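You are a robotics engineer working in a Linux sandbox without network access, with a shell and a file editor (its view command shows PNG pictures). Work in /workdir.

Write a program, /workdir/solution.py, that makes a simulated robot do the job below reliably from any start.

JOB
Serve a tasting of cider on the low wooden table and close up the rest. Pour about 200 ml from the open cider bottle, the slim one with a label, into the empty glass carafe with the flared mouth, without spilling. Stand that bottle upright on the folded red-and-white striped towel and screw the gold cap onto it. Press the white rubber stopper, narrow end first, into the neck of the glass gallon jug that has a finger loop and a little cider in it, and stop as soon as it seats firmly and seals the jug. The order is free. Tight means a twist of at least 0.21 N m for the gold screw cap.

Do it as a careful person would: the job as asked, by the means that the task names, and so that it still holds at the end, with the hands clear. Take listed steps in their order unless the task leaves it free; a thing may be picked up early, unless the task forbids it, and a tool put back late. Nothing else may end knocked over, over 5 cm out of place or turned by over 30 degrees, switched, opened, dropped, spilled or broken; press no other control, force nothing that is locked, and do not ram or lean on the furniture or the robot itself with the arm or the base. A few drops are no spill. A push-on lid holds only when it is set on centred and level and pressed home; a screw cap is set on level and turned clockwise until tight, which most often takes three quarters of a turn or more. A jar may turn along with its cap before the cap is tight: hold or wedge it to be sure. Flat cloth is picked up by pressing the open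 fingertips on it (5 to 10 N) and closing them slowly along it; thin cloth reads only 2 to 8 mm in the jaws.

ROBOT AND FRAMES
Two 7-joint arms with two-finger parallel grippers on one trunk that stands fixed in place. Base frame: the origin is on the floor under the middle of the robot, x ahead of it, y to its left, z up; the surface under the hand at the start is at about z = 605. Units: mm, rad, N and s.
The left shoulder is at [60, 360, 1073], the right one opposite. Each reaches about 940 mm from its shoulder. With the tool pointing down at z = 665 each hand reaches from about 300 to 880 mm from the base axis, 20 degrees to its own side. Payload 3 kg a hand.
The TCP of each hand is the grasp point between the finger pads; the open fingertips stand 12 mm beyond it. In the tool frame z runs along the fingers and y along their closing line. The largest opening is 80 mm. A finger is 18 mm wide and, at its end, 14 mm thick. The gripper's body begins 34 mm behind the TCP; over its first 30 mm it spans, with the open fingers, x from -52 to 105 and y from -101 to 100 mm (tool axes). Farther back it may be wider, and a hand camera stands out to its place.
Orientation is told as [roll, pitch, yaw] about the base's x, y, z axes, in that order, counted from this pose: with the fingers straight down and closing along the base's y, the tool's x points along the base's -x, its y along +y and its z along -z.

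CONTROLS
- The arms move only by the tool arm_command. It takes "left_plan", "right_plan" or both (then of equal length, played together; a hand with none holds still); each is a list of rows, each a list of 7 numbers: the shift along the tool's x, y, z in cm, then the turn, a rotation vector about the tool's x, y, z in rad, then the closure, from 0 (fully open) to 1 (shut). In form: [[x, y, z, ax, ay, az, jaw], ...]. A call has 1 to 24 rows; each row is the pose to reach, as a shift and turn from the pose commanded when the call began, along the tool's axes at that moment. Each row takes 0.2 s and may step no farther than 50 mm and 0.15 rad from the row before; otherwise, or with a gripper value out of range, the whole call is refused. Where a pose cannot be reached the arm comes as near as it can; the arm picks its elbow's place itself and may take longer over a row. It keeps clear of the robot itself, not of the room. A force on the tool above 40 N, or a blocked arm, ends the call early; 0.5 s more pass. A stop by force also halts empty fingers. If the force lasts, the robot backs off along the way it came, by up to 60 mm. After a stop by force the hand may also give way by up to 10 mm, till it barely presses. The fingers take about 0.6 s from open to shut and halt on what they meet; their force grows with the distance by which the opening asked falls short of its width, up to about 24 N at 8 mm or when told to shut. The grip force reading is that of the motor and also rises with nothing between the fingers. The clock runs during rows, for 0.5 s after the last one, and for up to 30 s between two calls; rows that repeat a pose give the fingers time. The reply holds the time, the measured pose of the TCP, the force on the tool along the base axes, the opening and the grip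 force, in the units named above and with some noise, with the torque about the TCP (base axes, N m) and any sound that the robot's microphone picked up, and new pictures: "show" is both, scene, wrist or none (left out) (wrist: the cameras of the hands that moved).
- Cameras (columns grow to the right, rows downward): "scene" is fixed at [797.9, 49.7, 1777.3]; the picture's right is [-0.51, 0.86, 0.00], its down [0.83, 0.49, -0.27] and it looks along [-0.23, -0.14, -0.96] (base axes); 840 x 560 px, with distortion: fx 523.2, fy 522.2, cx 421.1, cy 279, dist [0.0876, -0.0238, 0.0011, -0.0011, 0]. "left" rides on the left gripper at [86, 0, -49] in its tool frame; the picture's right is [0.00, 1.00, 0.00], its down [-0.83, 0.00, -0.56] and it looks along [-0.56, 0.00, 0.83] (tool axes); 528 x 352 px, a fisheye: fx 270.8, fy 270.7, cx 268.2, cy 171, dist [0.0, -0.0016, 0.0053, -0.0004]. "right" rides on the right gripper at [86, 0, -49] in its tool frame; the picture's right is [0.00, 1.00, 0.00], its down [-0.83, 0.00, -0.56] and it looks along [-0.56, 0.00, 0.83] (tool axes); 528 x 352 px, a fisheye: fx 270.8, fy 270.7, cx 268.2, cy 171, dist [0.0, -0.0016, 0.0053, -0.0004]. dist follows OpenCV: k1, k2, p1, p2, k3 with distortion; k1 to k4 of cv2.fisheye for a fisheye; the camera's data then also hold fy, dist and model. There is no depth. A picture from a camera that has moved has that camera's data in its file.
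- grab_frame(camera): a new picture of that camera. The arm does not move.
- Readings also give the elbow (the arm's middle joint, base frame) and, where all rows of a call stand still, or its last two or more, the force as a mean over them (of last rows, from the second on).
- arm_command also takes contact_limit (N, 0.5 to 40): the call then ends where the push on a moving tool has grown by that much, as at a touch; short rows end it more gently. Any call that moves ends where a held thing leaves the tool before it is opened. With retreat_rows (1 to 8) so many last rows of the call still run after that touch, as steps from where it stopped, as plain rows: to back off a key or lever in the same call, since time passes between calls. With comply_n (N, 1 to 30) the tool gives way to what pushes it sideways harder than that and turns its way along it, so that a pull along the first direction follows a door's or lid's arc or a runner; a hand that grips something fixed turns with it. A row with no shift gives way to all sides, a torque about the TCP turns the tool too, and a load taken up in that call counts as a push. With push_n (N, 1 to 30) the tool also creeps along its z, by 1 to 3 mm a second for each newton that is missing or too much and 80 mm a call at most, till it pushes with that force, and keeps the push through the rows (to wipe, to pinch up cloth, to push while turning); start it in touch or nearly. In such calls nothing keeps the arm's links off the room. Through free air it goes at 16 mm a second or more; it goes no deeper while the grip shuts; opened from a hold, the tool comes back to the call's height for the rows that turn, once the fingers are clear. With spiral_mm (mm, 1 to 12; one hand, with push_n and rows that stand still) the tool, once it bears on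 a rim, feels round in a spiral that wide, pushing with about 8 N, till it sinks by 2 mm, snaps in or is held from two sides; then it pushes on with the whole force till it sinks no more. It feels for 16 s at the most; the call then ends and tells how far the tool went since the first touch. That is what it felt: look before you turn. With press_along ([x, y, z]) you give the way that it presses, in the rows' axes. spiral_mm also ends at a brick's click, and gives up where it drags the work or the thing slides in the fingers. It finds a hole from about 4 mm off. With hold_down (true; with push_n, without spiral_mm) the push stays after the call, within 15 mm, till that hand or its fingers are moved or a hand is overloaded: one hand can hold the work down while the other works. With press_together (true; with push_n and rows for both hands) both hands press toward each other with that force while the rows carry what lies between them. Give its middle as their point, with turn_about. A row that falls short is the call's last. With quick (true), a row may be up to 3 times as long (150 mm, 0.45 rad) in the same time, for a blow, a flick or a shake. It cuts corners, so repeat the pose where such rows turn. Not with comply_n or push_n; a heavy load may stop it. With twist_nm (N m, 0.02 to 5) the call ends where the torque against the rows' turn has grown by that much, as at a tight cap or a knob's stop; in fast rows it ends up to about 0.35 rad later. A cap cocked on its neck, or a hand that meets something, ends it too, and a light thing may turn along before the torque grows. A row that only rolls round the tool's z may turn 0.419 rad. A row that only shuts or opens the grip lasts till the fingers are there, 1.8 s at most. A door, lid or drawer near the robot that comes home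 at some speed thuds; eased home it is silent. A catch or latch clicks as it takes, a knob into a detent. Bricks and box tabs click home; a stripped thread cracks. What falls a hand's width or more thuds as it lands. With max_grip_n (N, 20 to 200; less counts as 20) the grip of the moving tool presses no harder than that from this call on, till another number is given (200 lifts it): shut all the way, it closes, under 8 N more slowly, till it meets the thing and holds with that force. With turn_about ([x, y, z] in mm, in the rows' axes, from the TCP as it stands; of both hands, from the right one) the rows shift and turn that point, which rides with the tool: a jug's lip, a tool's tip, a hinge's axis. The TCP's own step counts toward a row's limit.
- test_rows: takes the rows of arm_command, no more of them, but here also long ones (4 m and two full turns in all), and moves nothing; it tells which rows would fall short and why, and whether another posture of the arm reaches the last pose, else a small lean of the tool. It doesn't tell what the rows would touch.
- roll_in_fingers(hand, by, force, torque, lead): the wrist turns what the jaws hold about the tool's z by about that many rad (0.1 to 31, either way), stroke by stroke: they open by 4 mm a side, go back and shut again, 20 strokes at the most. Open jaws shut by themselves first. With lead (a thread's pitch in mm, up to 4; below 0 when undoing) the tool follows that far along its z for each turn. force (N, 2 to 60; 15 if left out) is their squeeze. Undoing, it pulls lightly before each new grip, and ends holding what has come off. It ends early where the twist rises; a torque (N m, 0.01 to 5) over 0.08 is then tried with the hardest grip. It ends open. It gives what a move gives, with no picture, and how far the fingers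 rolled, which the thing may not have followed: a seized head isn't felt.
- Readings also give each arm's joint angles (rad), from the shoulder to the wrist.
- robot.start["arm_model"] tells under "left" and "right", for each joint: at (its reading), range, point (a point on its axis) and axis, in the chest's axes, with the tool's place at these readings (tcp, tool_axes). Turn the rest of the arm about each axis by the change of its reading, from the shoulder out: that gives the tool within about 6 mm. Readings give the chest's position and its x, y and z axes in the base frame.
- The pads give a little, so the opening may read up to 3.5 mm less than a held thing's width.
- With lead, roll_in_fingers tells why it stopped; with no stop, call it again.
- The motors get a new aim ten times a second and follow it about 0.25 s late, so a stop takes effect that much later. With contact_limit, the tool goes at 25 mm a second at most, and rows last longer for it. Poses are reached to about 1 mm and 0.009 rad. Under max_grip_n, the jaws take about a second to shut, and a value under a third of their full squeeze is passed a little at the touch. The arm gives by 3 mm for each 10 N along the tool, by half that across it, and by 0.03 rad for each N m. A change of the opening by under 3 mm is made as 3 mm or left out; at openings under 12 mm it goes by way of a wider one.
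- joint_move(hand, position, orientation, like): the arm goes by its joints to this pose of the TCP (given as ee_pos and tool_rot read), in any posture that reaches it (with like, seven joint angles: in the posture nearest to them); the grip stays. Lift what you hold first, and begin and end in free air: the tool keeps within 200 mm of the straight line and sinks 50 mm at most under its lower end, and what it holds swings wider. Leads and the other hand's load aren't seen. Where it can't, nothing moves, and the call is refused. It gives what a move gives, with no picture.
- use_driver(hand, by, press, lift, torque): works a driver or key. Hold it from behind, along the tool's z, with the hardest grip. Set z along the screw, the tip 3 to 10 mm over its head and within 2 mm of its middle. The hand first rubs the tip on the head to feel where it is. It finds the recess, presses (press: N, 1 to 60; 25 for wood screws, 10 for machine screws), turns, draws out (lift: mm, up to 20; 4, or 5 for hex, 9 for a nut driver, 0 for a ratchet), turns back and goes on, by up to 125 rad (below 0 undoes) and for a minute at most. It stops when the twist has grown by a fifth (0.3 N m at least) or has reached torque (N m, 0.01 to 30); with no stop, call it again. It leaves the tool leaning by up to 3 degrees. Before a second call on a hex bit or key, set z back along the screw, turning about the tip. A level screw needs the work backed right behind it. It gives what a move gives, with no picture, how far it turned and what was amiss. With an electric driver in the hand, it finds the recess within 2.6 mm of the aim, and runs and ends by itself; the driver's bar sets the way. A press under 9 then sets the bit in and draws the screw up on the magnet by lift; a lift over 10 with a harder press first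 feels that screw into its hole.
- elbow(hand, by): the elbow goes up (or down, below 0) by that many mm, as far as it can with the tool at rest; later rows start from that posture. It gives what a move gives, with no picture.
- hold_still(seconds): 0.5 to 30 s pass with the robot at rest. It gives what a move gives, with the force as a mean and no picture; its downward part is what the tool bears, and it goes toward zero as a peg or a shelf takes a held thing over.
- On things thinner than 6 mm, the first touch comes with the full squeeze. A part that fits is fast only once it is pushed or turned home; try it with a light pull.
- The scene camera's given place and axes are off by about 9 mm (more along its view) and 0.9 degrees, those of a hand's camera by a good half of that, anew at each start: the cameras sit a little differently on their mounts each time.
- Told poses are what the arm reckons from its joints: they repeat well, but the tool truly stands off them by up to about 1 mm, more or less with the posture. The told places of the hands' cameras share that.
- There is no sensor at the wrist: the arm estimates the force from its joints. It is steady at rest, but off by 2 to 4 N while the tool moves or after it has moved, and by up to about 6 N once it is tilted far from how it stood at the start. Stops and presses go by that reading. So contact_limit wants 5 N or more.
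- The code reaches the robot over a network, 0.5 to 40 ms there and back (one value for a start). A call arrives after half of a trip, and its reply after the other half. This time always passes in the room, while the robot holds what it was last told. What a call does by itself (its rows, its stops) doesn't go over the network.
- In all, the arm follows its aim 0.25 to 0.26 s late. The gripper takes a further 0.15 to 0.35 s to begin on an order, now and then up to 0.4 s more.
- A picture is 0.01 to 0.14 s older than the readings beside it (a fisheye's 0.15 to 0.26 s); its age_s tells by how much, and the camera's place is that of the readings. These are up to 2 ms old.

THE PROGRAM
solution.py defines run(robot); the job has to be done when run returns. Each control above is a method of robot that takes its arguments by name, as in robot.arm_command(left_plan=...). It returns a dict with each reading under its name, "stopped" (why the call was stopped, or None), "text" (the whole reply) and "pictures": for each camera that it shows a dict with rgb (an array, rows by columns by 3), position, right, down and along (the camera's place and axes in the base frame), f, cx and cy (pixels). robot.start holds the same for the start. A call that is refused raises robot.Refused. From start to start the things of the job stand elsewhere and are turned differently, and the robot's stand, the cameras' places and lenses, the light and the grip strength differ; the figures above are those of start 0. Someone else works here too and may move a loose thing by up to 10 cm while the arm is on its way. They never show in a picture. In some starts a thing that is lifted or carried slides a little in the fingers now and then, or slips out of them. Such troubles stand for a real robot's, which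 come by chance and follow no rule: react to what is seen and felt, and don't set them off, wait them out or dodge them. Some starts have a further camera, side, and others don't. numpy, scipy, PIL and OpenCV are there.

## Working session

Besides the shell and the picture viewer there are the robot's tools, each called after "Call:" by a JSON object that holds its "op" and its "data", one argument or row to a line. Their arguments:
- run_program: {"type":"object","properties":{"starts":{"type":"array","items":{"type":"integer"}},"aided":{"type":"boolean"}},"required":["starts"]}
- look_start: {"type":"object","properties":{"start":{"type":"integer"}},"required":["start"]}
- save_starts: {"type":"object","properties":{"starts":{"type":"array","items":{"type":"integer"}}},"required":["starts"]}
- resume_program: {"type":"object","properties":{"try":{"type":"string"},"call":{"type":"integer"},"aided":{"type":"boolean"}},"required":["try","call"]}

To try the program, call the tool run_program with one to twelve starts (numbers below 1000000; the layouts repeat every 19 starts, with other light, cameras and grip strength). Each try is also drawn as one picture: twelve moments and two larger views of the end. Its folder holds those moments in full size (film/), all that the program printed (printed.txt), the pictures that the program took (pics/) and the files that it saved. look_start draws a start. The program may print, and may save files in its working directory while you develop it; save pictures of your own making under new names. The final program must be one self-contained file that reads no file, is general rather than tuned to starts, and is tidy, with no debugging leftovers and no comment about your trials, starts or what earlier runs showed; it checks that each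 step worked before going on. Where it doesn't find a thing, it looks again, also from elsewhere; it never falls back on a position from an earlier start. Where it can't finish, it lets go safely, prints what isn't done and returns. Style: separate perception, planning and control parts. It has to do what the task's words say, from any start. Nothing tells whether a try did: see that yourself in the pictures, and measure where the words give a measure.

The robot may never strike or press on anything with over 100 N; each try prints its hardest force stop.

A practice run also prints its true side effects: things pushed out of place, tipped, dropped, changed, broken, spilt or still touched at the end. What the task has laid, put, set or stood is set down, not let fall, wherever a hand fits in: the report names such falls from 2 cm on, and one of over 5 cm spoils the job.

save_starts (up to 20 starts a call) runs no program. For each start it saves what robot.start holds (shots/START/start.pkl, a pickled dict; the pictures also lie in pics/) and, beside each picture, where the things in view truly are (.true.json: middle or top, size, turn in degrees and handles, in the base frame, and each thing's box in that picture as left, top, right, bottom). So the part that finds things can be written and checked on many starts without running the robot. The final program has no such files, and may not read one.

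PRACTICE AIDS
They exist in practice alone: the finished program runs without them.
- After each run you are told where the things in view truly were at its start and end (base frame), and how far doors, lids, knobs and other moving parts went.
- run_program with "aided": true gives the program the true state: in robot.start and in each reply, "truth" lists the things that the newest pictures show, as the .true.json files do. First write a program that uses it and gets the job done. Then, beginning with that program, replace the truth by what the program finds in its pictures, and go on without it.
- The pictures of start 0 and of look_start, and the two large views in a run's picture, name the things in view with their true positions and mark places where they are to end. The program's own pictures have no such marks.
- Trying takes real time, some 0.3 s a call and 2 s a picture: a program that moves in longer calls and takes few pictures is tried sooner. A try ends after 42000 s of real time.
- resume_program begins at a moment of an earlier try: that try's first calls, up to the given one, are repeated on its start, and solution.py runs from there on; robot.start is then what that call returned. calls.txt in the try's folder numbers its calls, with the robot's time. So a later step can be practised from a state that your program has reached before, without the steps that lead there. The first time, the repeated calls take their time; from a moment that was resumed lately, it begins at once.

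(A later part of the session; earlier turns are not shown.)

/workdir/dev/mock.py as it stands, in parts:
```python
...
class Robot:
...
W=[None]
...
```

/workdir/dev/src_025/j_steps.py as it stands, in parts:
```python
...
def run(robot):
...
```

```bash
cd /workdir && for s in 115 106 200 201 202 203 204 205 207 208; do echo "== $s"; grep -E "held thing left|afresh|TRUE hold|HEARD [a-z]|Not done|40 N|slide_of" runs/026_start$s/printed.txt | grep -v "HEARD snap" | cut -c1-215 | head -24; done; sed -n 48,58p runs/026_start209/calls.txt | cut -c1-200; ls runs/026_start209/film
```

```text
== 115
[  96.7 #53] TRUE hold stopper [-0.2 -0.  11.8] tilt 0 z [654.0, 688.0]
[ 166.4 #114] TRUE hold bottle [-9.5 -0.2  4. ] tilt 0 z [605.0, 885.0]
[ 209.9 #147] TRUE hold bottle [-4.5  0.2  3.4] tilt 64 z [726.0, 943.0]
[ 224.9 #158] TRUE hold bottle [ 2.4 -0.5  2.8] tilt 1 z [643.0, 924.0]
[ 230.9 #162] TRUE hold bottle [8.9 0.3 3.4] tilt 1 z [605.0, 886.0]
[ 235.9 #166] TRUE hold bottle [-11.    0.    3.4] tilt 0 z [605.0, 885.0]
[ 257.1 #184] TRUE hold cap [-0.6  0.4  6.4] tilt 0 z [655.0, 671.0]
[ 324.0 #210] TRUE hold bottle [20.6 -0.4  4.3] tilt 0 z [623.0, 904.0]
[ 333.4 #218] TRUE hold bottle [-9.9 -0.4  4.3] tilt 0 z [605.0, 885.0]
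== 106
[ 100.3 #53] TRUE hold stopper [-0.8 -0.1 11.4] tilt 0 z [655.0, 689.0]
[ 167.3 #111] TRUE hold bottle [-9.7  0.3  2.2] tilt 0 z [605.0, 885.0]
[ 217.8 #149] TRUE hold bottle [-7.   0.1  2.4] tilt 1 z [651.0, 933.0]
[ 265.5 #185] TRUE hold cap [-0.4  0.3  6.2] tilt 0 z [655.0, 671.0]
== 200
[  95.4 #50] TRUE hold stopper [-1.6  0.5 11.4] tilt 0 z [655.0, 689.0]
[ 168.1 #114] TRUE hold bottle [-10.1  -0.1   2.5] tilt 0 z [605.0, 886.0]
[ 261.8 #184] TRUE hold cap [ 0.1 -0.8  7.5] tilt 0 z [654.0, 670.0]
== 201
[  99.3 #53] TRUE hold stopper [ 0.1 -0.2 10.4] tilt 0 z [656.0, 690.0]
[ 167.7 #115] TRUE hold bottle [-9.4 -0.6  2.4] tilt 0 z [605.0, 886.0]
[ 263.8 #187] TRUE hold cap [-1.2  0.1  6.6] tilt 0 z [655.0, 671.0]
== 202
[  97.4 #51] TRUE hold stopper [-4.6 -0.1 12.2] tilt 0 z [655.0, 688.0]
[ 113.5 #64] slide_of_closure ('stopper', np.float64(-2.8)) cpu 0.0
[ 174.1 #113] TRUE hold bottle [-9.8  0.6  2.9] tilt 1 z [605.0, 886.0]
[ 200.3 #134] TRUE hold bottle [-3.  -0.7  3.4] tilt 55 z [703.0, 936.0]
[ 236.2 #160] TRUE hold bottle [0.1 0.2 3.2] tilt 1 z [654.0, 936.0]
[ 248.1 #168] TRUE hold bottle [-10.3   0.3   3.5] tilt 1 z [605.0, 886.0]
[ 267.0 #183] TRUE hold cap [-2.9 -0.1  6.8] tilt 0 z [655.0, 671.0]
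[ 267.0 #183] slide_of_closure ('cap', np.float64(-2.8)) cpu 0.0
[ 270.4 #185] slide_of_closure ('cap', np.float64(-2.8)) cpu 0.0
[ 278.6 #193] slide_of_closure ('cap', np.float64(-2.8)) cpu 0.0
[ 286.2 #199] slide_of_closure ('cap', np.float64(-2.8)) cpu 0.0
[ 295.1 #201] slide_of_closure ('cap', np.float64(-2.8)) cpu 0.0
[ 330.4 #208] TRUE hold bottle [41.7  0.   2.5] tilt 1 z [605.0, 886.0]
[ 339.5 #216] TRUE hold bottle [-10.3  -0.5   3.1] tilt 1 z [605.0, 886.0]
== 203
[  98.7 #53] TRUE hold stopper [ 0.6  0.4 10.4] tilt 1 z [655.0, 689.0]
[ 165.6 #111] TRUE hold bottle [-10.   -0.2   1.9] tilt 1 z [605.0, 886.0]
[ 262.6 #183] TRUE hold cap [-0.4  0.7  7.3] tilt 0 z [654.0, 670.0]
== 204
[  99.7 #54] TRUE hold stopper [-1.1 -0.4 11.1] tilt 0 z [655.0, 688.0]
[ 165.1 #111] TRUE hold bottle [-9.9  0.   3.2] tilt 0 z [605.0, 885.0]
[ 253.0 #179] TRUE hold cap [-0.2 -0.6  6.2] tilt 0 z [656.0, 672.0]
[ 272.6 #195] slide_of_closure ('cap', np.float64(-2.3)) cpu 0.0
[ 278.0 #197] slide_of_closure ('cap', np.float64(-2.3)) cpu 0.0
== 205
[  95.6 #51] TRUE hold stopper [-0.9  0.  10.7] tilt 0 z [655.0, 688.0]
[ 161.6 #107] TRUE hold bottle [-9.6 -0.7  2.1] tilt 0 z [605.0, 886.0]
[ 251.6 #176] TRUE hold cap [0.5 0.5 6.1] tilt 0 z [656.0, 672.0]
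[ 254.9 #178] TRUE hold cap [1.1 0.2 8.7] tilt 0 z [983.0, 999.0]
[ 320.4 #201] TRUE hold bottle [11.7 -0.2  2.5] tilt 0 z [633.0, 913.0]
[ 330.1 #209] TRUE hold bottle [-9.9 -0.2  1.9] tilt 0 z [605.0, 885.0]
[ 337.0 #216] TRUE hold bottle [-6.3 -0.4  2.2] tilt 0 z [669.0, 949.0]
== 207
[  96.8 #53] TRUE hold stopper [-0.5  0.7 11.6] tilt 0 z [655.0, 688.0]
[ 165.1 #114] TRUE hold bottle [-9.7 -0.1  2.6] tilt 0 z [605.0, 885.0]
[ 258.7 #186] TRUE hold cap [0.3 0.2 6.1] tilt 0 z [655.0, 671.0]
== 208
[  94.9 #49] arm_command glide<lift<take_closure<stopper_jug STOP stopped in row 6 (right hand): the held thing left the tool; the commanded pose is now the HEARD None [ 557.   345.2 1123.6] [ 380.4 -130.1  682.1] {
Starting afresh: the stopper slipped out of the fingers.
[ 132.9 #75] TRUE hold stopper [1.2 0.4 3.1] tilt 86 z [652.0, 705.0]
[ 186.8 #105] TRUE hold stopper [1.5 1.3 3. ] tilt 86 z [650.0, 704.0]
[ 186.8 #105] slide_of_closure ('stopper', np.float64(-6.3)) cpu 0.0
[ 233.4 #134] TRUE hold stopper [-1.6  0.3 10.8] tilt 0 z [655.0, 689.0]
[ 304.7 #196] TRUE hold bottle [-9.6 -0.1  4. ] tilt 0 z [605.0, 885.0]
[ 397.8 #265] TRUE hold cap [0.6 0.4 6.3] tilt 0 z [655.0, 671.0]
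[ 400.7 #266] arm_command glide<go<rise<find_rim<set_on_mouth STOP stopped in row 13 (right hand): the held thing left the tool; the commanded pose is now th HEARD thud [557.7 134.6 735.4] [402.3  29.4 979.6] {}
Starting afresh: the right hand met something on its way.
[ 400.7 #267] TRUE hold cap [-137.6   36.9  333.1] tilt 138 z [626.0, 668.0]
Starting afresh: the cap slipped out of the fingers.
Starting afresh: the right arm has no free way to its work.
[ 476.2 #325] TRUE hold bottle [-9.4  0.3  3.1] tilt 0 z [605.0, 885.0]
Starting afresh: the right arm has no free way to its work.
[ 510.8 #353] TRUE hold bottle [-10.4   0.4   2.2] tilt 0 z [605.0, 885.0]
Starting afresh: the right arm has no free way to its work.
[ 544.4 #379] TRUE hold bottle [-9.9  0.2  2.9] tilt 0 z [605.0, 885.0]
Starting afresh: the right arm has no free way to its work.
[ 577.8 #405] TRUE hold bottle [-10.5   0.    3. ] tilt 0 z [605.0, 885.0]
Starting afresh: the right arm has no free way to its work.
[ 610.2 #430] TRUE hold bottle [-10.3  -0.1   3.5] tilt 0 z [605.0, 885.0]
Starting afresh: the right arm has no free way to its work.
Not done: capping the bottle, as the right arm has no free way to its work.
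48 90.6 s arm_command
49 91.4 s arm_command
50 93.9 s arm_command
51 95.6 s arm_command
52 97.3 s arm_command
53 97.3 s grab_frame
54 100.4 s arm_command
55 102.1 s arm_command
56 104.1 s joint_move
57 105.8 s joint_move
58 107.6 s joint_move
00_0s.png
01_32s.png
02_84s.png
03_108s.png
04_138s.png
05_172s.png
06_205s.png
07_257s.png
08_317s.png
09_393s.png
10_493s.png
11_613s.png
```

View /workdir/runs/026_start209/film.png

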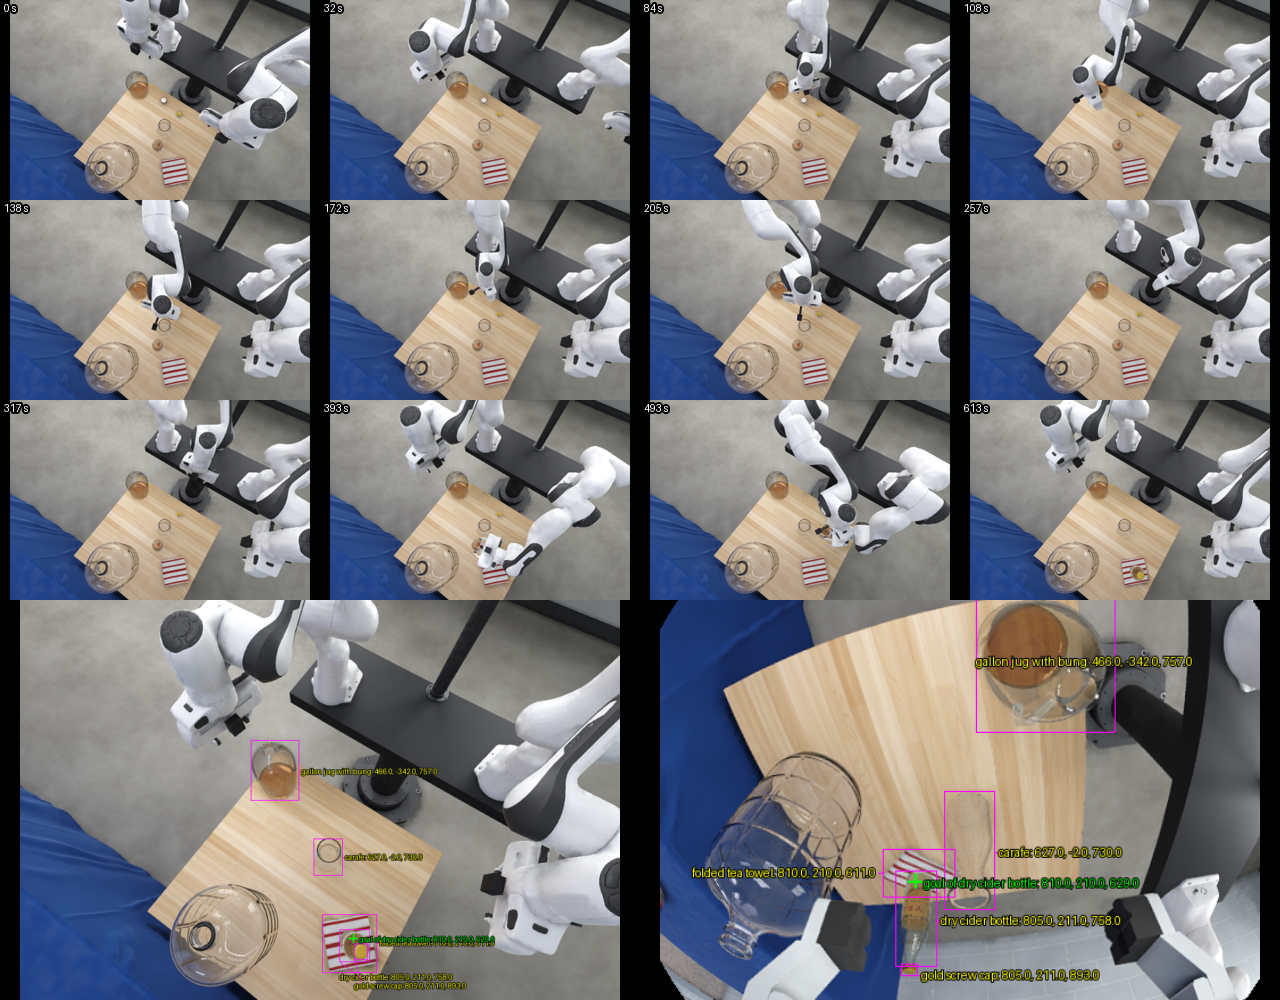

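```bash
cd /workdir && sed -n '/ 397.8 #265/,/ 476.2 #325/p' runs/026_start208/printed.txt | grep -v "leave \[" | cut -c1-200 | head -40; cat > dev/z8.py <<'E'
import re,glob,numpy as np
for f in sorted(glob.glob('/workdir/runs/01[89]_*/printed.txt')+glob.glob('/workdir/runs/026_*/printed.txt')):
    last={}; out=[]
    for l in open(f):
        if 'take_hold' in l:
            m=re.search(r"\('(\w+)'",l); last.pop(m[1],None) if m else 0
        m=re.search(r'TRUE hold (\w+) \[([^\]]+)\] tilt (\d+)',l)
        if m:
            v=np.array(m[2].split(),float)
            if m[1] in last: out.append(f"{m[1]} {np.linalg.norm(v-last[m[1]]):.0f}")
            last[m[1]]=v
        if 'held thing left' in l: out.append('LEFT')
    if out: print(f.split('/')[-2],out)
E
python3 dev/z8.py
```

```text
[ 397.8 #265] TRUE hold cap [0.6 0.4 6.3] tilt 0 z [655.0, 671.0]
[ 397.8 #265] take_closure  cpu 1.3
[ 400.7 #266] arm_command glide<go<rise<find_rim<set_on_mouth STOP stopped in row 13 (right hand): the held thing left the tool; the commanded pose is now th HEARD thud [557.7 134.6 735.4] [402.3  29.
[ 400.7 #266] !! set_on_mouth the right hand met something on its way
[ 400.7 #266] !! cap_bottle the right hand met something on its way
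Starting afresh: the right hand met something on its way.
[ 400.7 #267] TRUE hold cap [-137.6   36.9  333.1] tilt 138 z [626.0, 668.0]
Starting afresh: the cap slipped out of the fingers.
[ 402.4 #269] TRUE cap [505. 130. 647.] -> [501. 176. 613.] tilt 0 [605.0, 621.0] tcp [558. 135. 735.] [402.  29. 980.] view<check_hold<regroup
[ 403.2 #270] plan_lookout (448, np.float64(0.0)) cpu 0.2
[ 409.0 #275] plan_lookout (424, np.float64(0.0)) cpu 0.2
[ 418.7 #282] plan_lookout (448, np.float64(55.08354077973642)) cpu 0.2
[ 424.0 #287] plan_lookout (426, np.float64(83.74224492639213)) cpu 0.2
[ 434.1 #294] locate ('cap', array([500., 175.])) cpu 1.2
[ 434.1 #294] take_bottle  cpu 0.0
[ 434.1 #294] stand_for_capping  cpu 0.4
[ 444.3 #299] leave_bottle  cpu 0.0
[ 450.6 #303] !! take_closure the right arm has no free way to its work
[ 450.6 #303] !! cap_bottle the right arm has no free way to its work
Starting afresh: the right arm has no free way to its work.
[ 450.6 #303] empty_hands  cpu 0.0
[ 457.2 #307] plan_standing (148, array([29.6]), array([0.55])) cpu 0.7
[ 462.7 #313] confirm ('bottle', array([561.57, 130.49]), np.float64(0.63)) cpu 0.0
[ 466.5 #317] confirm ('bottle', array([559.82, 130.99]), np.float64(0.79)) cpu 0.0
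[ 469.9 #321] confirm ('bottle', array([559.57, 129.24]), np.float64(0.84)) cpu 0.0
[ 476.2 #324] take_hold ('bottle', True, 72.4, 28.8, array([560.8, 134. , 735.6])) cpu 0.0
[ 476.2 #325] TRUE hold bottle [-9.4  0.3  3.1] tilt 0 z [605.0, 885.0]
019_start104 ['stopper 2', 'bottle 8', 'bottle 8', 'bottle 4']
019_start108 ['bottle 5', 'bottle 3']
019_start109 ['cap 2']
019_start110 ['stopper 4', 'stopper 7', 'bottle 7']
019_start115 ['LEFT', 'stopper 4', 'stopper 4', 'stopper 4', 'stopper 6', 'stopper 3', 'stopper 4', 'stopper 4', 'stopper 4', 'LEFT', 'bottle 5', 'bottle 46']
026_start106 ['bottle 3']
026_start115 ['bottle 5', 'bottle 7', 'bottle 7', 'bottle 32']
026_start202 ['bottle 7', 'bottle 3', 'bottle 52']
026_start205 ['cap 3', 'bottle 4']
026_start208 ['LEFT', 'LEFT', 'cap 357']
026_start209 ['LEFT', 'bottle 6', 'cap 2']
```

```bash
cd /workdir && grep -E "STOP" runs/026_start205/printed.txt | grep -v "as much as was asked" | cut -c1-260; for s in 115 106 200 201 202 203 204 205 207 209; do echo "== $s"; grep -E "roll_in|crossed_bear|set_on_mouth.*STOP|rows.*set_on|press_stopper.*STOP" runs/026_start$s/printed.txt | sed -E 's/STOP.*HEARD/../; s/np.float64//; s/cpu.*//' | cut -c1-170; done; grep -E "survey \{|closure_att|TRUE (stopper|cap) None" runs/026_start202/printed.txt | cut -c1-220
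```

```text
[ 134.6 #83] arm_command press_stopper<stopper_jug STOP stopped in row 1 (right hand): the force on the tool passed its limit at 40 N (the reading HEARD snap [ 557.2  345.7 1123.7] [ 498.6 -323.9  942.7] {}
[ 276.4 #193] arm_command set_on_mouth<cap_bottle STOP stopped in row 5 (right hand): it sank and bears again, or is held from two sides; the com HEARD None [514.5 134.8 735.4] [513.9 132.5 891.7] {}
[ 312.8 #195] roll_in_fingers screw_tight<cap_bottle STOP the twist at the wrist rose to the torque asked for HEARD None [514.4 134.6 735.4] [513.9 132.3 889.1] {'fingers rolled': 4.52, 'strokes': 5}
== 115
[ 112.4 #65] crossed_bearings (array([ 440.51, -334.21]), (1.57)) 
[ 122.2 #72] arm_command glide<set_on_mouth<stopper_jug .. None [ 557.2  345.1 1123.7] [ 440.8 -334.1  926.5] {}
[ 130.9 #79] arm_command glide<press_stopper<stopper_jug .. None [ 557.2  345.  1123.7] [ 440.3 -333.7  943.9] {}
[ 135.8 #86] arm_command press_stopper<stopper_jug .. snap [ 556.9  345.1 1123.9] [ 440.5 -333.8  943.3] {}
[ 268.6 #193] crossed_bearings (array([559.65, 130.91]), (1.7)) 
[ 276.2 #199] arm_command glide<set_on_mouth<cap_bottle .. None [557.1 135.2 733.8] [559.7 131.6 899.2] {}
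[ 280.1 #201] arm_command set_on_mouth<cap_bottle .. None [557.1 135.3 733.8] [558.6 132.9 889.2] {}
[ 316.1 #203] roll_in_fingers screw_tight<cap_bottle .. None [557.3 135.4 733.7] [558.9 132.8 886.1] {'fingers rolled': 4.346, 'strokes': 5}
== 106
[ 117.3 #65] crossed_bearings (array([ 504.1 , -256.74]), (1.17)) 
[ 126.5 #72] arm_command glide<set_on_mouth<stopper_jug .. None [ 557.3  345.5 1123.7] [ 503.5 -256.6  931.1] {}
[ 135.1 #79] arm_command glide<press_stopper<stopper_jug .. None [ 557.3  345.5 1123.7] [ 504.5 -256.6  944.1] {}
[ 141.7 #88] arm_command press_stopper<stopper_jug .. snap [ 556.9  345.6 1123.9] [ 504.9 -256.4  942.8] {}
[ 277.2 #194] crossed_bearings (array([560.83,  87.44]), (1.74)) 
[ 283.0 #197] arm_command glide<set_on_mouth<cap_bottle .. None [558.2  89.3 738. ] [560.9  88.  899.1] {}
[ 289.3 #199] arm_command set_on_mouth<cap_bottle .. None [558.2  89.3 738. ] [558.7  86.1 889.1] {}
[ 316.5 #201] roll_in_fingers screw_tight<cap_bottle .. None [558.   89.6 738. ] [558.2  86.9 886.8] {'fingers rolled': 4.555, 'strokes': 4}
== 200
[ 112.3 #62] crossed_bearings (array([ 614.53, -291.25]), (1.48)) 
[ 122.3 #69] arm_command glide<set_on_mouth<stopper_jug .. None [ 557.4  345.  1123.6] [ 614.8 -291.5  926.1] {}
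[ 131.4 #77] arm_command glide<press_stopper<stopper_jug .. None [ 557.4  345.  1123.6] [ 615.3 -291.2  943.7] {}
[ 139.9 #89] arm_command press_stopper<stopper_jug .. snap [ 556.7  345.4 1124.1] [ 615.6 -291.5  943. ] {}
[ 278.5 #196] crossed_bearings (array([513.67, 221.94]), (1.6)) 
[ 286.0 #202] arm_command glide<set_on_mouth<cap_bottle .. None [512.3 224.2 734.7] [513.2 222.6 899.8] {}
[ 331.2 #206] roll_in_fingers screw_tight<cap_bottle .. None [512.2 224.5 734.8] [513.9 221.4 886.6] {'fingers rolled': 4.852, 'strokes': 4}
== 201
[ 115.0 #65] crossed_bearings (array([ 503.84, -257.54]), (1.36)) 
[ 124.9 #72] arm_command glide<set_on_mouth<stopper_jug .. None [ 557.4  345.2 1124. ] [ 503.5 -257.1  925.8] {}
[ 134.1 #80] arm_command glide<press_stopper<stopper_jug .. None [ 557.4  345.2 1124. ] [ 504.  -257.3  944.1] {}
[ 141.4 #90] arm_command press_stopper<stopper_jug .. snap [ 556.8  345.3 1124.3] [ 503.8 -257.2  942.7] {}
[ 275.7 #196] crossed_bearings (array([559.77,  86.39]), (1.69)) 
[ 285.0 #203] arm_command glide<set_on_mouth<cap_bottle .. None [559.2  89.7 736.3] [559.5  86.5 890.2] {}
[ 312.3 #206] roll_in_fingers screw_tight<cap_bottle .. None [559.2  90.  736.2] [558.9  86.4 887.7] {'fingers rolled': 4.451, 'strokes': 4}
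== 202
[ 113.5 #63] crossed_bearings (array([ 666.5 , -247.61]), (1.52)) 
[ 121.3 #69] arm_command glide<set_on_mouth<stopper_jug .. None [ 556.9  345.1 1123.6] [ 666.3 -248.   938.3] {}
[ 129.5 #71] arm_command set_on_mouth<stopper_jug .. None [ 556.8  345.1 1123.6] [ 668.8 -244.4  926.6] {}
[ 137.7 #77] arm_command glide<press_stopper<stopper_jug .. None [ 556.9  345.  1123.6] [ 668.4 -244.1  943.8] {}
[ 145.5 #88] arm_command press_stopper<stopper_jug .. snap [ 556.3  345.1 1124. ] [ 668.2 -244.2  942.8] {}
[ 278.6 #192] crossed_bearings (array([558.46,  84.39]), (1.73)) 
[ 286.2 #198] arm_command glide<set_on_mouth<cap_bottle .. None [558.9  90.1 734.6] [559.2  84.9 899.8] {}
[ 295.1 #200] arm_command set_on_mouth<cap_bottle .. None [559.   90.  734.5] [562.3  84.  889.8] {}
[ 322.9 #202] roll_in_fingers screw_tight<cap_bottle .. None [558.9  90.4 734.4] [560.5  86.4 887.2] {'fingers rolled': 4.538, 'strokes': 4}
== 203
[ 114.5 #65] crossed_bearings (array([ 547.13, -112.9 ]), (1.38)) 
[ 124.6 #72] arm_command glide<set_on_mouth<stopper_jug .. None [ 557.2  345.2 1123.7] [ 547.  -111.9  925.9] {}
[ 133.1 #79] arm_command glide<press_stopper<stopper_jug .. None [ 557.2  345.2 1123.7] [ 547.4 -111.8  944.2] {}
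[ 140.4 #89] arm_command press_stopper<stopper_jug .. snap [ 556.8  345.2 1123.9] [ 547.4 -111.5  942.9] {}
[ 274.2 #192] crossed_bearings (array([468.11, 177.61]), (1.8)) 
[ 281.8 #198] arm_command glide<set_on_mouth<cap_bottle .. None [468.2 179.2 735.2] [468.  177.5 900.2] {}
[ 287.4 #200] arm_command set_on_mouth<cap_bottle .. None [468.1 179.2 735.1] [467.7 176.6 890.9] {}
[ 332.1 #203] roll_in_fingers screw_tight<cap_bottle .. None [468.2 179.2 735.1] [468.2 175.9 889.5] {'fingers rolled': 0.559, 'strokes': 2}
== 204
[ 115.6 #66] crossed_bearings (array([ 550.55, -263.79]), (1.56)) 
[ 125.8 #73] arm_command glide<set_on_mouth<stopper_jug .. None [ 557.1  344.9 1123.9] [ 550.4 -263.6  926.3] {}
[ 134.4 #80] arm_command glide<press_stopper<stopper_jug .. None [ 557.1  344.9 1123.9] [ 551.  -263.5  944.2] {}
[ 141.0 #89] arm_command press_stopper<stopper_jug .. snap [ 556.7  345.  1124.1] [ 550.8 -263.6  942.8] {}
[ 264.7 #188] crossed_bearings (array([516.9 ,  89.35]), (1.89)) 
[ 272.6 #194] arm_command glide<set_on_mouth<cap_bottle .. None [514.9  90.  735.5] [517.5  89.4 899.5] {}
[ 278.0 #196] arm_command set_on_mouth<cap_bottle .. None [514.9  90.  735.4] [515.2  87.6 889.5] {}
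[ 314.4 #198] roll_in_fingers screw_tight<cap_bottle .. None [514.8  89.9 735.4] [515.3  87.7 886.9] {'fingers rolled': 4.695, 'strokes': 5}
== 205
[ 112.5 #63] crossed_bearings (array([ 497.79, -324.  ]), (1.57)) 
[ 120.2 #67] arm_command glide<set_on_mouth<stopper_jug .. None [ 557.2  345.  1123.7] [ 498.1 -324.2  925.8] {}
[ 128.0 #74] arm_command glide<press_stopper<stopper_jug .. None [ 557.3  345.2 1123.7] [ 498.3 -324.2  943.7] {}
[ 134.6 #83] arm_command press_stopper<stopper_jug .. snap [ 557.2  345.7 1123.7] [ 498.6 -323.9  942.7] {}
[ 262.9 #185] crossed_bearings (array([514.4 , 133.39]), (2.05)) 
[ 270.4 #191] arm_command glide<set_on_mouth<cap_bottle .. None [514.3 134.6 735.5] [515.  133.9 901.6] {}
[ 276.4 #193] arm_command set_on_mouth<cap_bottle .. None [514.5 134.8 735.4] [513.9 132.5 891.7] {}
[ 312.8 #195] roll_in_fingers screw_tight<cap_bottle .. None [514.4 134.6 735.4] [513.9 132.3 889.1] {'fingers rolled': 4.52, 'strokes': 5}
== 207
[ 112.2 #65] crossed_bearings (array([ 559.3 , -287.36]), (1.39)) 
[ 119.8 #69] arm_command glide<set_on_mouth<stopper_jug .. None [ 556.9  344.9 1123.5] [ 558.6 -287.2  926.2] {}
[ 128.2 #76] arm_command glide<press_stopper<stopper_jug .. None [ 556.9  345.  1123.5] [ 558.4 -287.3  944. ] {}
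[ 135.9 #87] arm_command press_stopper<stopper_jug .. snap [ 556.3  345.2 1123.8] [ 558.5 -287.1  943.6] {}
[ 271.9 #196] crossed_bearings (array([516.81, 178.86]), (1.96)) 
[ 279.5 #202] arm_command glide<set_on_mouth<cap_bottle .. None [515.1 180.  735.7] [516.8 179.7 899.5] {}
[ 285.3 #204] arm_command set_on_mouth<cap_bottle .. None [514.9 180.2 735.7] [515.4 177.5 889.5] {}
[ 313.6 #206] roll_in_fingers screw_tight<cap_bottle .. None [514.8 179.8 735.7] [515.5 176.3 886.8] {'fingers rolled': 4.765, 'strokes': 4}
== 209
[ 100.4 #54] arm_command glide<go<rise<find_rim<set_on_mouth .. thud [ 557.3  345.1 1123.8] [ 428.2 -130.6  995.4] {}
[ 493.8 #350] crossed_bearings (array([557.05, 131.93]), (1.79)) 
[ 501.0 #356] arm_command glide<set_on_mouth<cap_bottle .. None [557.6 133.7 735.3] [558.1 131.7 901.4] {}
[ 575.8 #361] roll_in_fingers screw_tight<cap_bottle .. None [557.5 133.6 734.9] [558.1 131.1 889.9] {'fingers rolled': 1.03, 'strokes': 2}
[  51.5 #33] survey {'carboy': [967.8, -169.2], 'jug': [666.2, -246.5], 'carafe': [724.8, -8.0], 'bottle': [599.2, 52.8], 'towel': [762.0, 172.0], 'stopper': [430.0, -182.5], 'cap': [450.0, -20.0]} cpu 27.2
[  83.5 #39] TRUE stopper None -> [ 430. -180.  622.] tilt 0 [605.0, 638.0] tcp [ 557.  345. 1124.] [ 430. -182. 1000.] view<review<inspect_closure<take_closure<stopper_jug
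[  83.5 #39] TRUE cap None -> [450. -20. 613.] tilt 0 [605.0, 621.0] tcp [ 557.  345. 1124.] [ 430. -182. 1000.] view<review<inspect_closure<take_closure<stopper_jug
[  87.0 #43] closure_attitude ('stopper', array([ 430.5 , -182.  ,  621.25]), array([0., 0.]), 0.78) cpu 0.2
[  90.3 #46] closure_attitude ('stopper', array([ 430.  , -184.  ,  621.25]), array([ 0., 11.]), 0.72) cpu 0.2
[ 256.6 #175] closure_attitude ('cap', array([449.  , -21.5 , 612.75]), array([ 0., 11.]), 0.69) cpu 0.2
[ 259.8 #178] closure_attitude ('cap', array([448.  , -22.5 , 612.75]), array([ 0., 11.]), 0.7) cpu 0.2
```

```bash
cd /workdir && sed -n '/  94.9 #49/,/ 233.4 #134/p' runs/026_start208/printed.txt | grep -vE "confirm|lower \(" | sed -E 's/STOP.*HEARD/../; s/np.float64//; s/cpu.*//' | cut -c1-170; sed -n 1,200p dev/mock.py
```

```text
[  94.9 #49] arm_command glide<lift<take_closure<stopper_jug .. None [ 557.   345.2 1123.6] [ 380.4 -130.1  682.1] {}
[  96.6 #50] !! take_closure the stopper slipped out of the fingers
[  96.6 #50] !! stopper_jug the stopper slipped out of the fingers
Starting afresh: the stopper slipped out of the fingers.
[  99.7 #51] plan_lookout (403, (0.0)) 
[ 105.6 #56] TRUE stopper [ 380. -130.  622.] -> [ 349. -143.  624.] tilt 86 [597.0, 651.0] tcp [ 557.  345. 1124.] [ 479. -301.  946.] view<settled_view<locate<regroup
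[ 105.6 #56] locate ('stopper', array([ 350.4, -137.6])) 
[ 113.1 #64] closure_attitude ('stopper', array([ 348.4, -141.6,  622.3]), array([ 83., 199.]), 0.75) 
[ 116.5 #67] closure_attitude ('stopper', array([ 348.9, -141.6,  622.3]), array([ 83., 199.]), 0.64) 
[ 131.1 #73] take_hold ('stopper', True, 37.4, 28.8, array([ 348.9, -141.3,  626.3])) 
[ 132.9 #75] TRUE hold stopper [1.2 0.4 3.1] tilt 86 z [652.0, 705.0]
[ 146.2 #79] arm_command glide<lower<put_closure_down<take_closure<stopper_jug .. None [ 556.8  345.2 1123.5] [ 469.5 -140.4  626.6] {}
[ 147.4 #80] arm_command glide<lower<put_closure_down<take_closure<stopper_jug .. None [ 556.8  345.2 1123.5] [ 469.5 -140.4  626.6] {}
[ 150.8 #82] put_closure_down  
[ 156.8 #86] TRUE stopper [ 349. -142.  678.] -> [ 469. -142.  624.] tilt 86 [597.0, 651.0] tcp [ 557.  345. 1124.] [ 470. -140. 1000.] view<review<inspect_closure<take_c
[ 160.2 #90] closure_attitude ('stopper', array([ 467.5, -142. ,  622.3]), array([ 83., 180.]), 0.57) 
[ 163.6 #93] closure_attitude ('stopper', array([ 467.5, -142. ,  622.3]), array([ 83., 180.]), 0.59) 
[ 185.0 #103] take_hold ('stopper', True, 38.1, 29.0, array([ 468.4, -142. ,  626.7])) 
[ 186.8 #105] TRUE hold stopper [1.5 1.3 3. ] tilt 86 z [650.0, 704.0]
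[ 186.8 #105] slide_of_closure ('stopper', (-6.3)) 
[ 204.2 #111] arm_command glide<lower<put_closure_down<take_closure<stopper_jug .. None [ 556.8  345.2 1123.5] [ 470.2 -139.   624.4] {}
[ 205.3 #112] arm_command glide<lower<put_closure_down<take_closure<stopper_jug .. None [ 556.8  345.2 1123.5] [ 470.1 -139.1  624.3] {}
[ 209.0 #114] put_closure_down  
[ 217.1 #119] TRUE stopper [ 468. -141.  677.] -> [ 470. -142.  622.] tilt 0 [605.0, 638.0] tcp [ 557.  345. 1124.] [ 470. -140. 1000.] view<review<inspect_closure<take_c
[ 220.5 #123] closure_attitude ('stopper', array([ 469.5 , -141.  ,  621.25]), array([  0., -11.]), 0.77) 
[ 223.9 #126] closure_attitude ('stopper', array([ 469.5 , -142.5 ,  621.25]), array([ 0., 11.]), 0.72) 
[ 231.6 #132] take_hold ('stopper', True, 39.5, 29.4, array([ 469.5, -143.3,  632.7])) 
[ 233.4 #134] TRUE hold stopper [-1.6  0.3 10.8] tilt 0 z [655.0, 689.0]
# kinematic mock: python3 dev/mock.py first last [mode]
from lib import *
import lib,io,contextlib,traceback
PP={**pickle.load(open('dev/P0.pkl','rb')),**pickle.load(open('dev/P1.pkl','rb'))}
RAD=dict(bottle=37,carafe=49,jug=80,carboy=122,stopper=20,cap=16,towel=95)
WT=pickle.load(open('dev/wt.pkl','rb')); CUR=[0]
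def okay(P,n,xy,gap=25):
    return xy[0]<870 and cv2.pointPolygonTest(WT[CUR[0]],tuple(xy),True)>min(RAD[n],60) and all(np.linalg.norm(xy-q)>RAD[n]+RAD[k]+gap for k,q in P.items() if k!=n)
class Robot:
    class Refused(Exception): pass
    def __init__(s,seed,mode):
        CUR[0]=seed%19; s.rng=rng=np.random.default_rng(seed); s.mode=mode; s.P={k:np.array(v,float) for k,v in PP[seed%19].items()}
        if 'j' in mode:
            for n in s.P:
                for _ in range(50):
                    xy=s.P[n]+rng.uniform(-60,60,2)
                    if n!='carboy' and okay(s.P,n,xy): s.P[n]=xy; break
        if 'r' in mode:
            o=s.P['stopper']-[430,-130]; BOX=dict(jug=(435,690,-355,-155),carafe=(555,740,-145,50),bottle=(395,745,-50,285),towel=(590,865,115,275))
            while True:
                for n,b in BOX.items(): s.P[n]=np.array([rng.uniform(*b[:2]),rng.uniform(*b[2:])])+o
                if all(np.linalg.norm(s.P[n]-q)>RAD[n]+RAD[k]+30 for n in BOX for k,q in s.P.items() if k!=n): break
        st=pickle.load(open(f'shots/{seed%19}/start.pkl','rb')); s.arms={h:Arm(st,h) for h in HANDS}
        s.q={h:np.array(st[h+'_joint angles']) for h in HANDS}; s.w={h:80. for h in HANDS}; s.held={}; s.t=0; s.done=set(); s.vol=0; s.z={n:605. for n in s.P}
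        s.tip={n:(rng.choice([1.5,1.5,np.pi]),rng.uniform(0,6.3)) for n in('cap','stopper')} if 't' in mode else {}; s.worst={}; s.events=[]; s.press=0; s.mover=rng.choice(['bottle','carafe','jug','stopper','cap','towel']) if 'm' in mode else None; s.reach=rng.uniform(200,400); s.wet=None
        s.start=dict(s.read(),arm_model=st['arm_model'],**{'chest position':st['chest position']})
    def fk(s,h): p,R=s.arms[h].forward(s.q[h])[:2]; return p[0],R[0]
    def foot(s,h): p,R=s.fk(h); n,sl=s.held[h]; return p+R@GRIPS[n].stance(sl).foot
    def read(s,stopped=None,**k):
        r=dict(stopped=stopped,clock=s.t,**k)
        for h in HANDS:
            p,R=s.fk(h)
            with warnings.catch_warnings():
                warnings.simplefilter('ignore'); e=Rotation.from_matrix(R@TOOL_DOWN).as_euler('xyz')
            r.update({h+'_ee_pos':p,h+'_tool_rot':e,h+'_joint angles':s.q[h].copy(),h+'_grip_width':s.w[h],h+'_wrist_force':np.zeros(3)})
        return r
    def watch(s,h):
        if h in s.held:
            n=s.held[h][0]; f=s.foot(h); s.P[n]=f[:2].copy(); s.z[n]=f[2]
            if n=='bottle':
                t=np.degrees(np.arccos(np.clip(-s.fk(h)[1][2,0],-1,1))); s.vol=max(s.vol,min(s.vol+11,(t-79)*42))
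                if t>76 and s.wet is None: s.wet=s.t
            if 's' in s.mode and n=='bottle' and f[2]>645 and s.rng.random()<.01: s.held[h][1]+=s.rng.uniform(8,22); s.events.append(('slide',round(s.t)))
            if 'o' in s.mode and n!='bottle' and 625<f[2]<700 and s.rng.random()<.03: del s.held[h]; s.w[h]=0; s.z[n]=605.; s.P[n]+=s.rng.normal(size=2)*15; s.events.append(('out',n,round(s.t)))
        load=GRIPS[s.held[h][0]].stance(s.held[h][1]).balls(SHAPES[s.held[h][0]]) if h in s.held else NO_BALLS
        c,r=s.arms[h].balls(s.q[h],load); c=c[0]; hand=len(load)+HAND_BALLS; p=s.fk(h)[0]; gaps={}
        for n,xy in s.P.items():
            if s.z[n]>640 or n in [v[0] for k,v in s.held.items() if k==h] or (n=='towel'): continue
            g=np.min([gap_to_cylinder(c,*xy,a,605+b)-r for a,b in ENVELOPES[n]],0)
            near=np.linalg.norm(p[:2]-xy)<(62 if h=='left' else 15) or (h=='left' and n=='carafe' and s.fk(h)[1][2,0]>-.95)
            gaps[n]=g[hand:].min() if near else g.min()
        o=s.arms[OTHER[h]].body(s.q[OTHER[h]]); gaps['arm']=(np.linalg.norm(c[:,None]-o[:,:3],axis=-1)-r[:,None]-o[:,3]).min()
        gaps['table']=(c[len(load)+4:,2]-r[len(load)+4:]-605).min()+10
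        for n,g in gaps.items():
            if g<s.worst.get((h,n),(2,))[0]: s.worst[h,n]=(round(g),round(s.t))
        n=s.mover
        if n and s.t>35 and s.z[n]==605 and n not in [v[0] for v in s.held.values()] and np.linalg.norm(p-at_height(s.P[n],700))<s.reach:
            for _ in range(100):
                xy=s.P[n]+heading(s.rng.uniform(0,7))[:2]*s.rng.uniform(30,100); b=np.vstack([s.arms[k].body(s.q[k]) for k in HANDS])
                if okay(s.P,n,xy) and (gap_to_cylinder(b[:,:3],*xy,RAD[n],605+ENVELOPES[n][-1][1])-b[:,3]).min()>40: s.P[n]=xy; s.events.append(('moved',n,round(s.t))); break
            s.mover=None
    def touch(s,h):
        p,R=s.fk(h)
        if h in s.held:
            n=s.held[h][0]; f=s.foot(h); v={'cap':'bottle','stopper':'jug'}.get(n)
            if v and np.linalg.norm(f[:2]-s.P[v])<8: return f[2]<=605+SHAPES[v].height-10.5
            return p[2]<626 if n in s.tip else f[2]<=floor_under(f,s.P)+.5
        return s.w[h]<5 and s.z['stopper']>800 and np.linalg.norm(p[:2]-s.P['stopper'])<15 and p[2]<944
    def arm_command(s,left_plan=None,right_plan=None,contact_limit=None,**k):
        h='left' if left_plan else 'right'; rows=np.array(left_plan or right_plan); p0,R0=s.fk(h); s.t+=.5; prev=np.zeros(6)
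        assert len(rows)<=24
        for row in rows:
            assert np.linalg.norm(row[:3]-prev[:3])<=5.001 and np.linalg.norm(turn_vector(turn(prev[3:]).T@turn(row[3:6])))<=.1501,(row,prev); prev=row[:6]
            for _ in range(3): s.q[h]=np.clip(s.q[h]+s.arms[h].step_toward(s.q[h][None],p0+R0@row[:3]*10,R0@turn(row[3:6]))[0][0],s.arms[h].low-.3,s.arms[h].high)
            s.t+=.2; s.watch(h)
            if contact_limit and s.touch(h): return s.read('touch')
        want=80*(1-rows[-1][6]); p,R=s.fk(h)
        if want<s.w[h]-1 and h not in s.held:
            s.w[h]=want; s.t+=.6
            for n in GRIPS:
                if np.linalg.norm(p+R@GRIPS[n].foot-at_height(s.P[n],s.z[n]))<12 or (n!='bottle' and s.z[n]==605 and np.linalg.norm(p-at_height(s.P[n],625))<12):
                    s.held[h]=[n,0.]; s.w[h]=GRIPS[n].width
                    if n!='bottle' and R[2,2]>-.99: s.tip.setdefault(n,(0.,0.))
                    if n in s.tip: t,b=s.tip[n]; s.ax=R.T@(heading(b)*np.sin(t)+UP*np.cos(t))
        elif want>s.w[h]+1:
            s.w[h]=want; s.t+=.6
            if h in s.held:
                n=s.held.pop(h)[0]; s.z[n]=round(s.z[n]) if s.z[n]>612 else 605.
                if n in s.tip:
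                    a=R@s.ax; t=np.arccos(min(a[2],1)); s.z[n]=605.; s.P[n]=p[:2]; s.events.append((n,round(np.degrees(t))))
                    if t<.55: del s.tip[n]
                    else: s.tip[n]=(1.5 if t<2.1 else np.pi,np.arctan2(a[1],a[0]))
        if h=='right' and s.touch(h) and h not in s.held:
            s.press+=1
            if s.press>3: s.done.add('stopper'); return s.read(heard='snap')
        return s.read()
    def joint_move(s,hand,position,orientation,like):
        q0=s.q[hand]
        for a in np.linspace(0,1,7)[1:]: s.q[hand]=q0+(np.array(like)-q0)*a; s.t+=.28; s.watch(hand)
        return s.read()
    def hold_still(s,seconds): s.t+=seconds+.5; return s.read()
    def roll_in_fingers(s,hand,by,**k):
        s.t+=27; s.held.pop(hand); s.w[hand]=40; s.done.add('cap'); return s.read('the twist rose to the torque asked',**{'fingers rolled':4.5})
class V:
    def __init__(s,eye): s.eye=eye; s.picture=s.balls=None
W=[None]
def view(self,hand): p,R=self.rig.pose(hand); W[0].t+=.1; return V(p+R@CAMERA_PLACE)
Workcell.view=view
def survey(self):
    self.rig.go("right", [(mirrored(ASIDE, "right"), TOOL_DOWN)], within=10, speed=200)
    for h in HANDS: self.sweep(h,SURVEY)
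    self.places={k:v.copy() for k,v in W[0].P.items()}; self.worktop=WT[CUR[0]]
Workcell.survey=survey
def find(views,name,area,things):
    xy=W[0].P[name]; ok=area[0]-2<=xy[0]<=area[1]+2 and area[2]-2<=xy[1]<=area[3]+2
    return Sighting(xy.copy() if ok else np.array(area[::2]),float(ok),len(views))
lib.find=find
lib.refined=lambda views,shape,xy,*a:Sighting(min(W[0].P.values(),key=lambda q:np.linalg.norm(q-xy)).copy(),1,1)
lib.crossed_bearings=lambda views,shape,xy,z:find(views,[k for k,v in MOUTHS.items() if v is shape][0],area_around(xy,9),0)
lib.slide_of_closure=lambda v,n:0.
Workcell.bottle_slide=lambda self,v:W[0].held['left'][1]-self.slides['left']
def att(views,name,foot):
    r=W[0]; t,b=r.tip.get(name,(0.,0.)); sh=SHAPES[name]
    return Attitude(at_height(r.P[name],605+(sh.radii.mean() if 0<t<3 else sh.height/2)),t,b,1)
lib.closure_attitude=att
lib.carafe_walls=lambda v,c:W[0].vol
lib.cider_in_carafe=lambda a,b:a-b
_pw=plan_watch
_tu=Pour.take_up_positions
def tu(self):
    r=_tu(self); p,R=self.rig.pose('right'); e=p+R@CAMERA_PLACE; d=e[:2]-self.carafe
    W[0].events.append(f"yaw {np.degrees(self.yaw):.0f} way {self.way:.0f} off {(np.degrees(np.arctan2(d[1],d[0])-self.yaw)+180)%360-180:.0f} d {np.linalg.norm(d):.0f} z {e[2]-605:.0f}"); return r
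Pour.take_up_positions=tu
if __name__=='__main__':
  mode=sys.argv[3] if len(sys.argv)>3 else ''
  for seed in (range(int(sys.argv[1]),int(sys.argv[2]))):
    r=W[0]=Robot(seed,mode); lib.RANDOM=np.random.default_rng(0); out=io.StringIO(); t=time.time()
    with contextlib.redirect_stdout(out):
        try: run(r)
        except Exception: traceback.print_exc(file=out)
    ok=r.done=={'cap','stopper'} and 180<r.vol<235 and np.linalg.norm(r.P['bottle']-r.P['towel'])<25 and not r.held
    txt=[l.replace('Starting afresh: ','>') for l in out.getvalue().split('\n') if l and not l.startswith('The carafe')]; txt=[f'{k}x{len(list(g))}' for k,g in __import__('itertools').groupby(txt)]
    if not ok or txt or 'v' in mode or r.worst: print(seed,'OK ' if ok else 'BAD',f't {r.t:.0f} wet {r.t-(r.wet or r.t):.0f} cpu {time.time()-t:.0f}',[e for e in r.events if 'v' in mode or e[0]!='y'],r.worst or '',*txt,flush=True)
```

```bash
cd /workdir && cat > dev/z9.py <<'E'
import sys,resource; sys.path.insert(0,'dev')
from mock import *
import mock
r=mock.W[0]=Robot(206,''); lib.RANDOM=np.random.default_rng(0)
r.P.update({k:np.array(v,float) for k,v in dict(bottle=(573,240),carafe=(566,-33),towel=(754,256),jug=(656,-215)).items()})
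_p=lib.plan_watch
def pw(planner,*a):
    print('other balls',len(getattr(planner,'other_radii',getattr(planner,'other_balls',[]))),flush=True); x=_p(planner,*a); print('peak MB',resource.getrusage(0).ru_maxrss//1024,flush=True); return x
lib.plan_watch=pw
run(r)
E
(ulimit -v 3700000; OMP_NUM_THREADS=1 timeout 300 python3 dev/z9.py 2>&1 | tail -12)
```

```text
other balls 810
peak MB 1005
other balls 810
peak MB 1005
other balls 648
peak MB 1005
other balls 648
peak MB 1005
The carafe holds about 187 ml.
```

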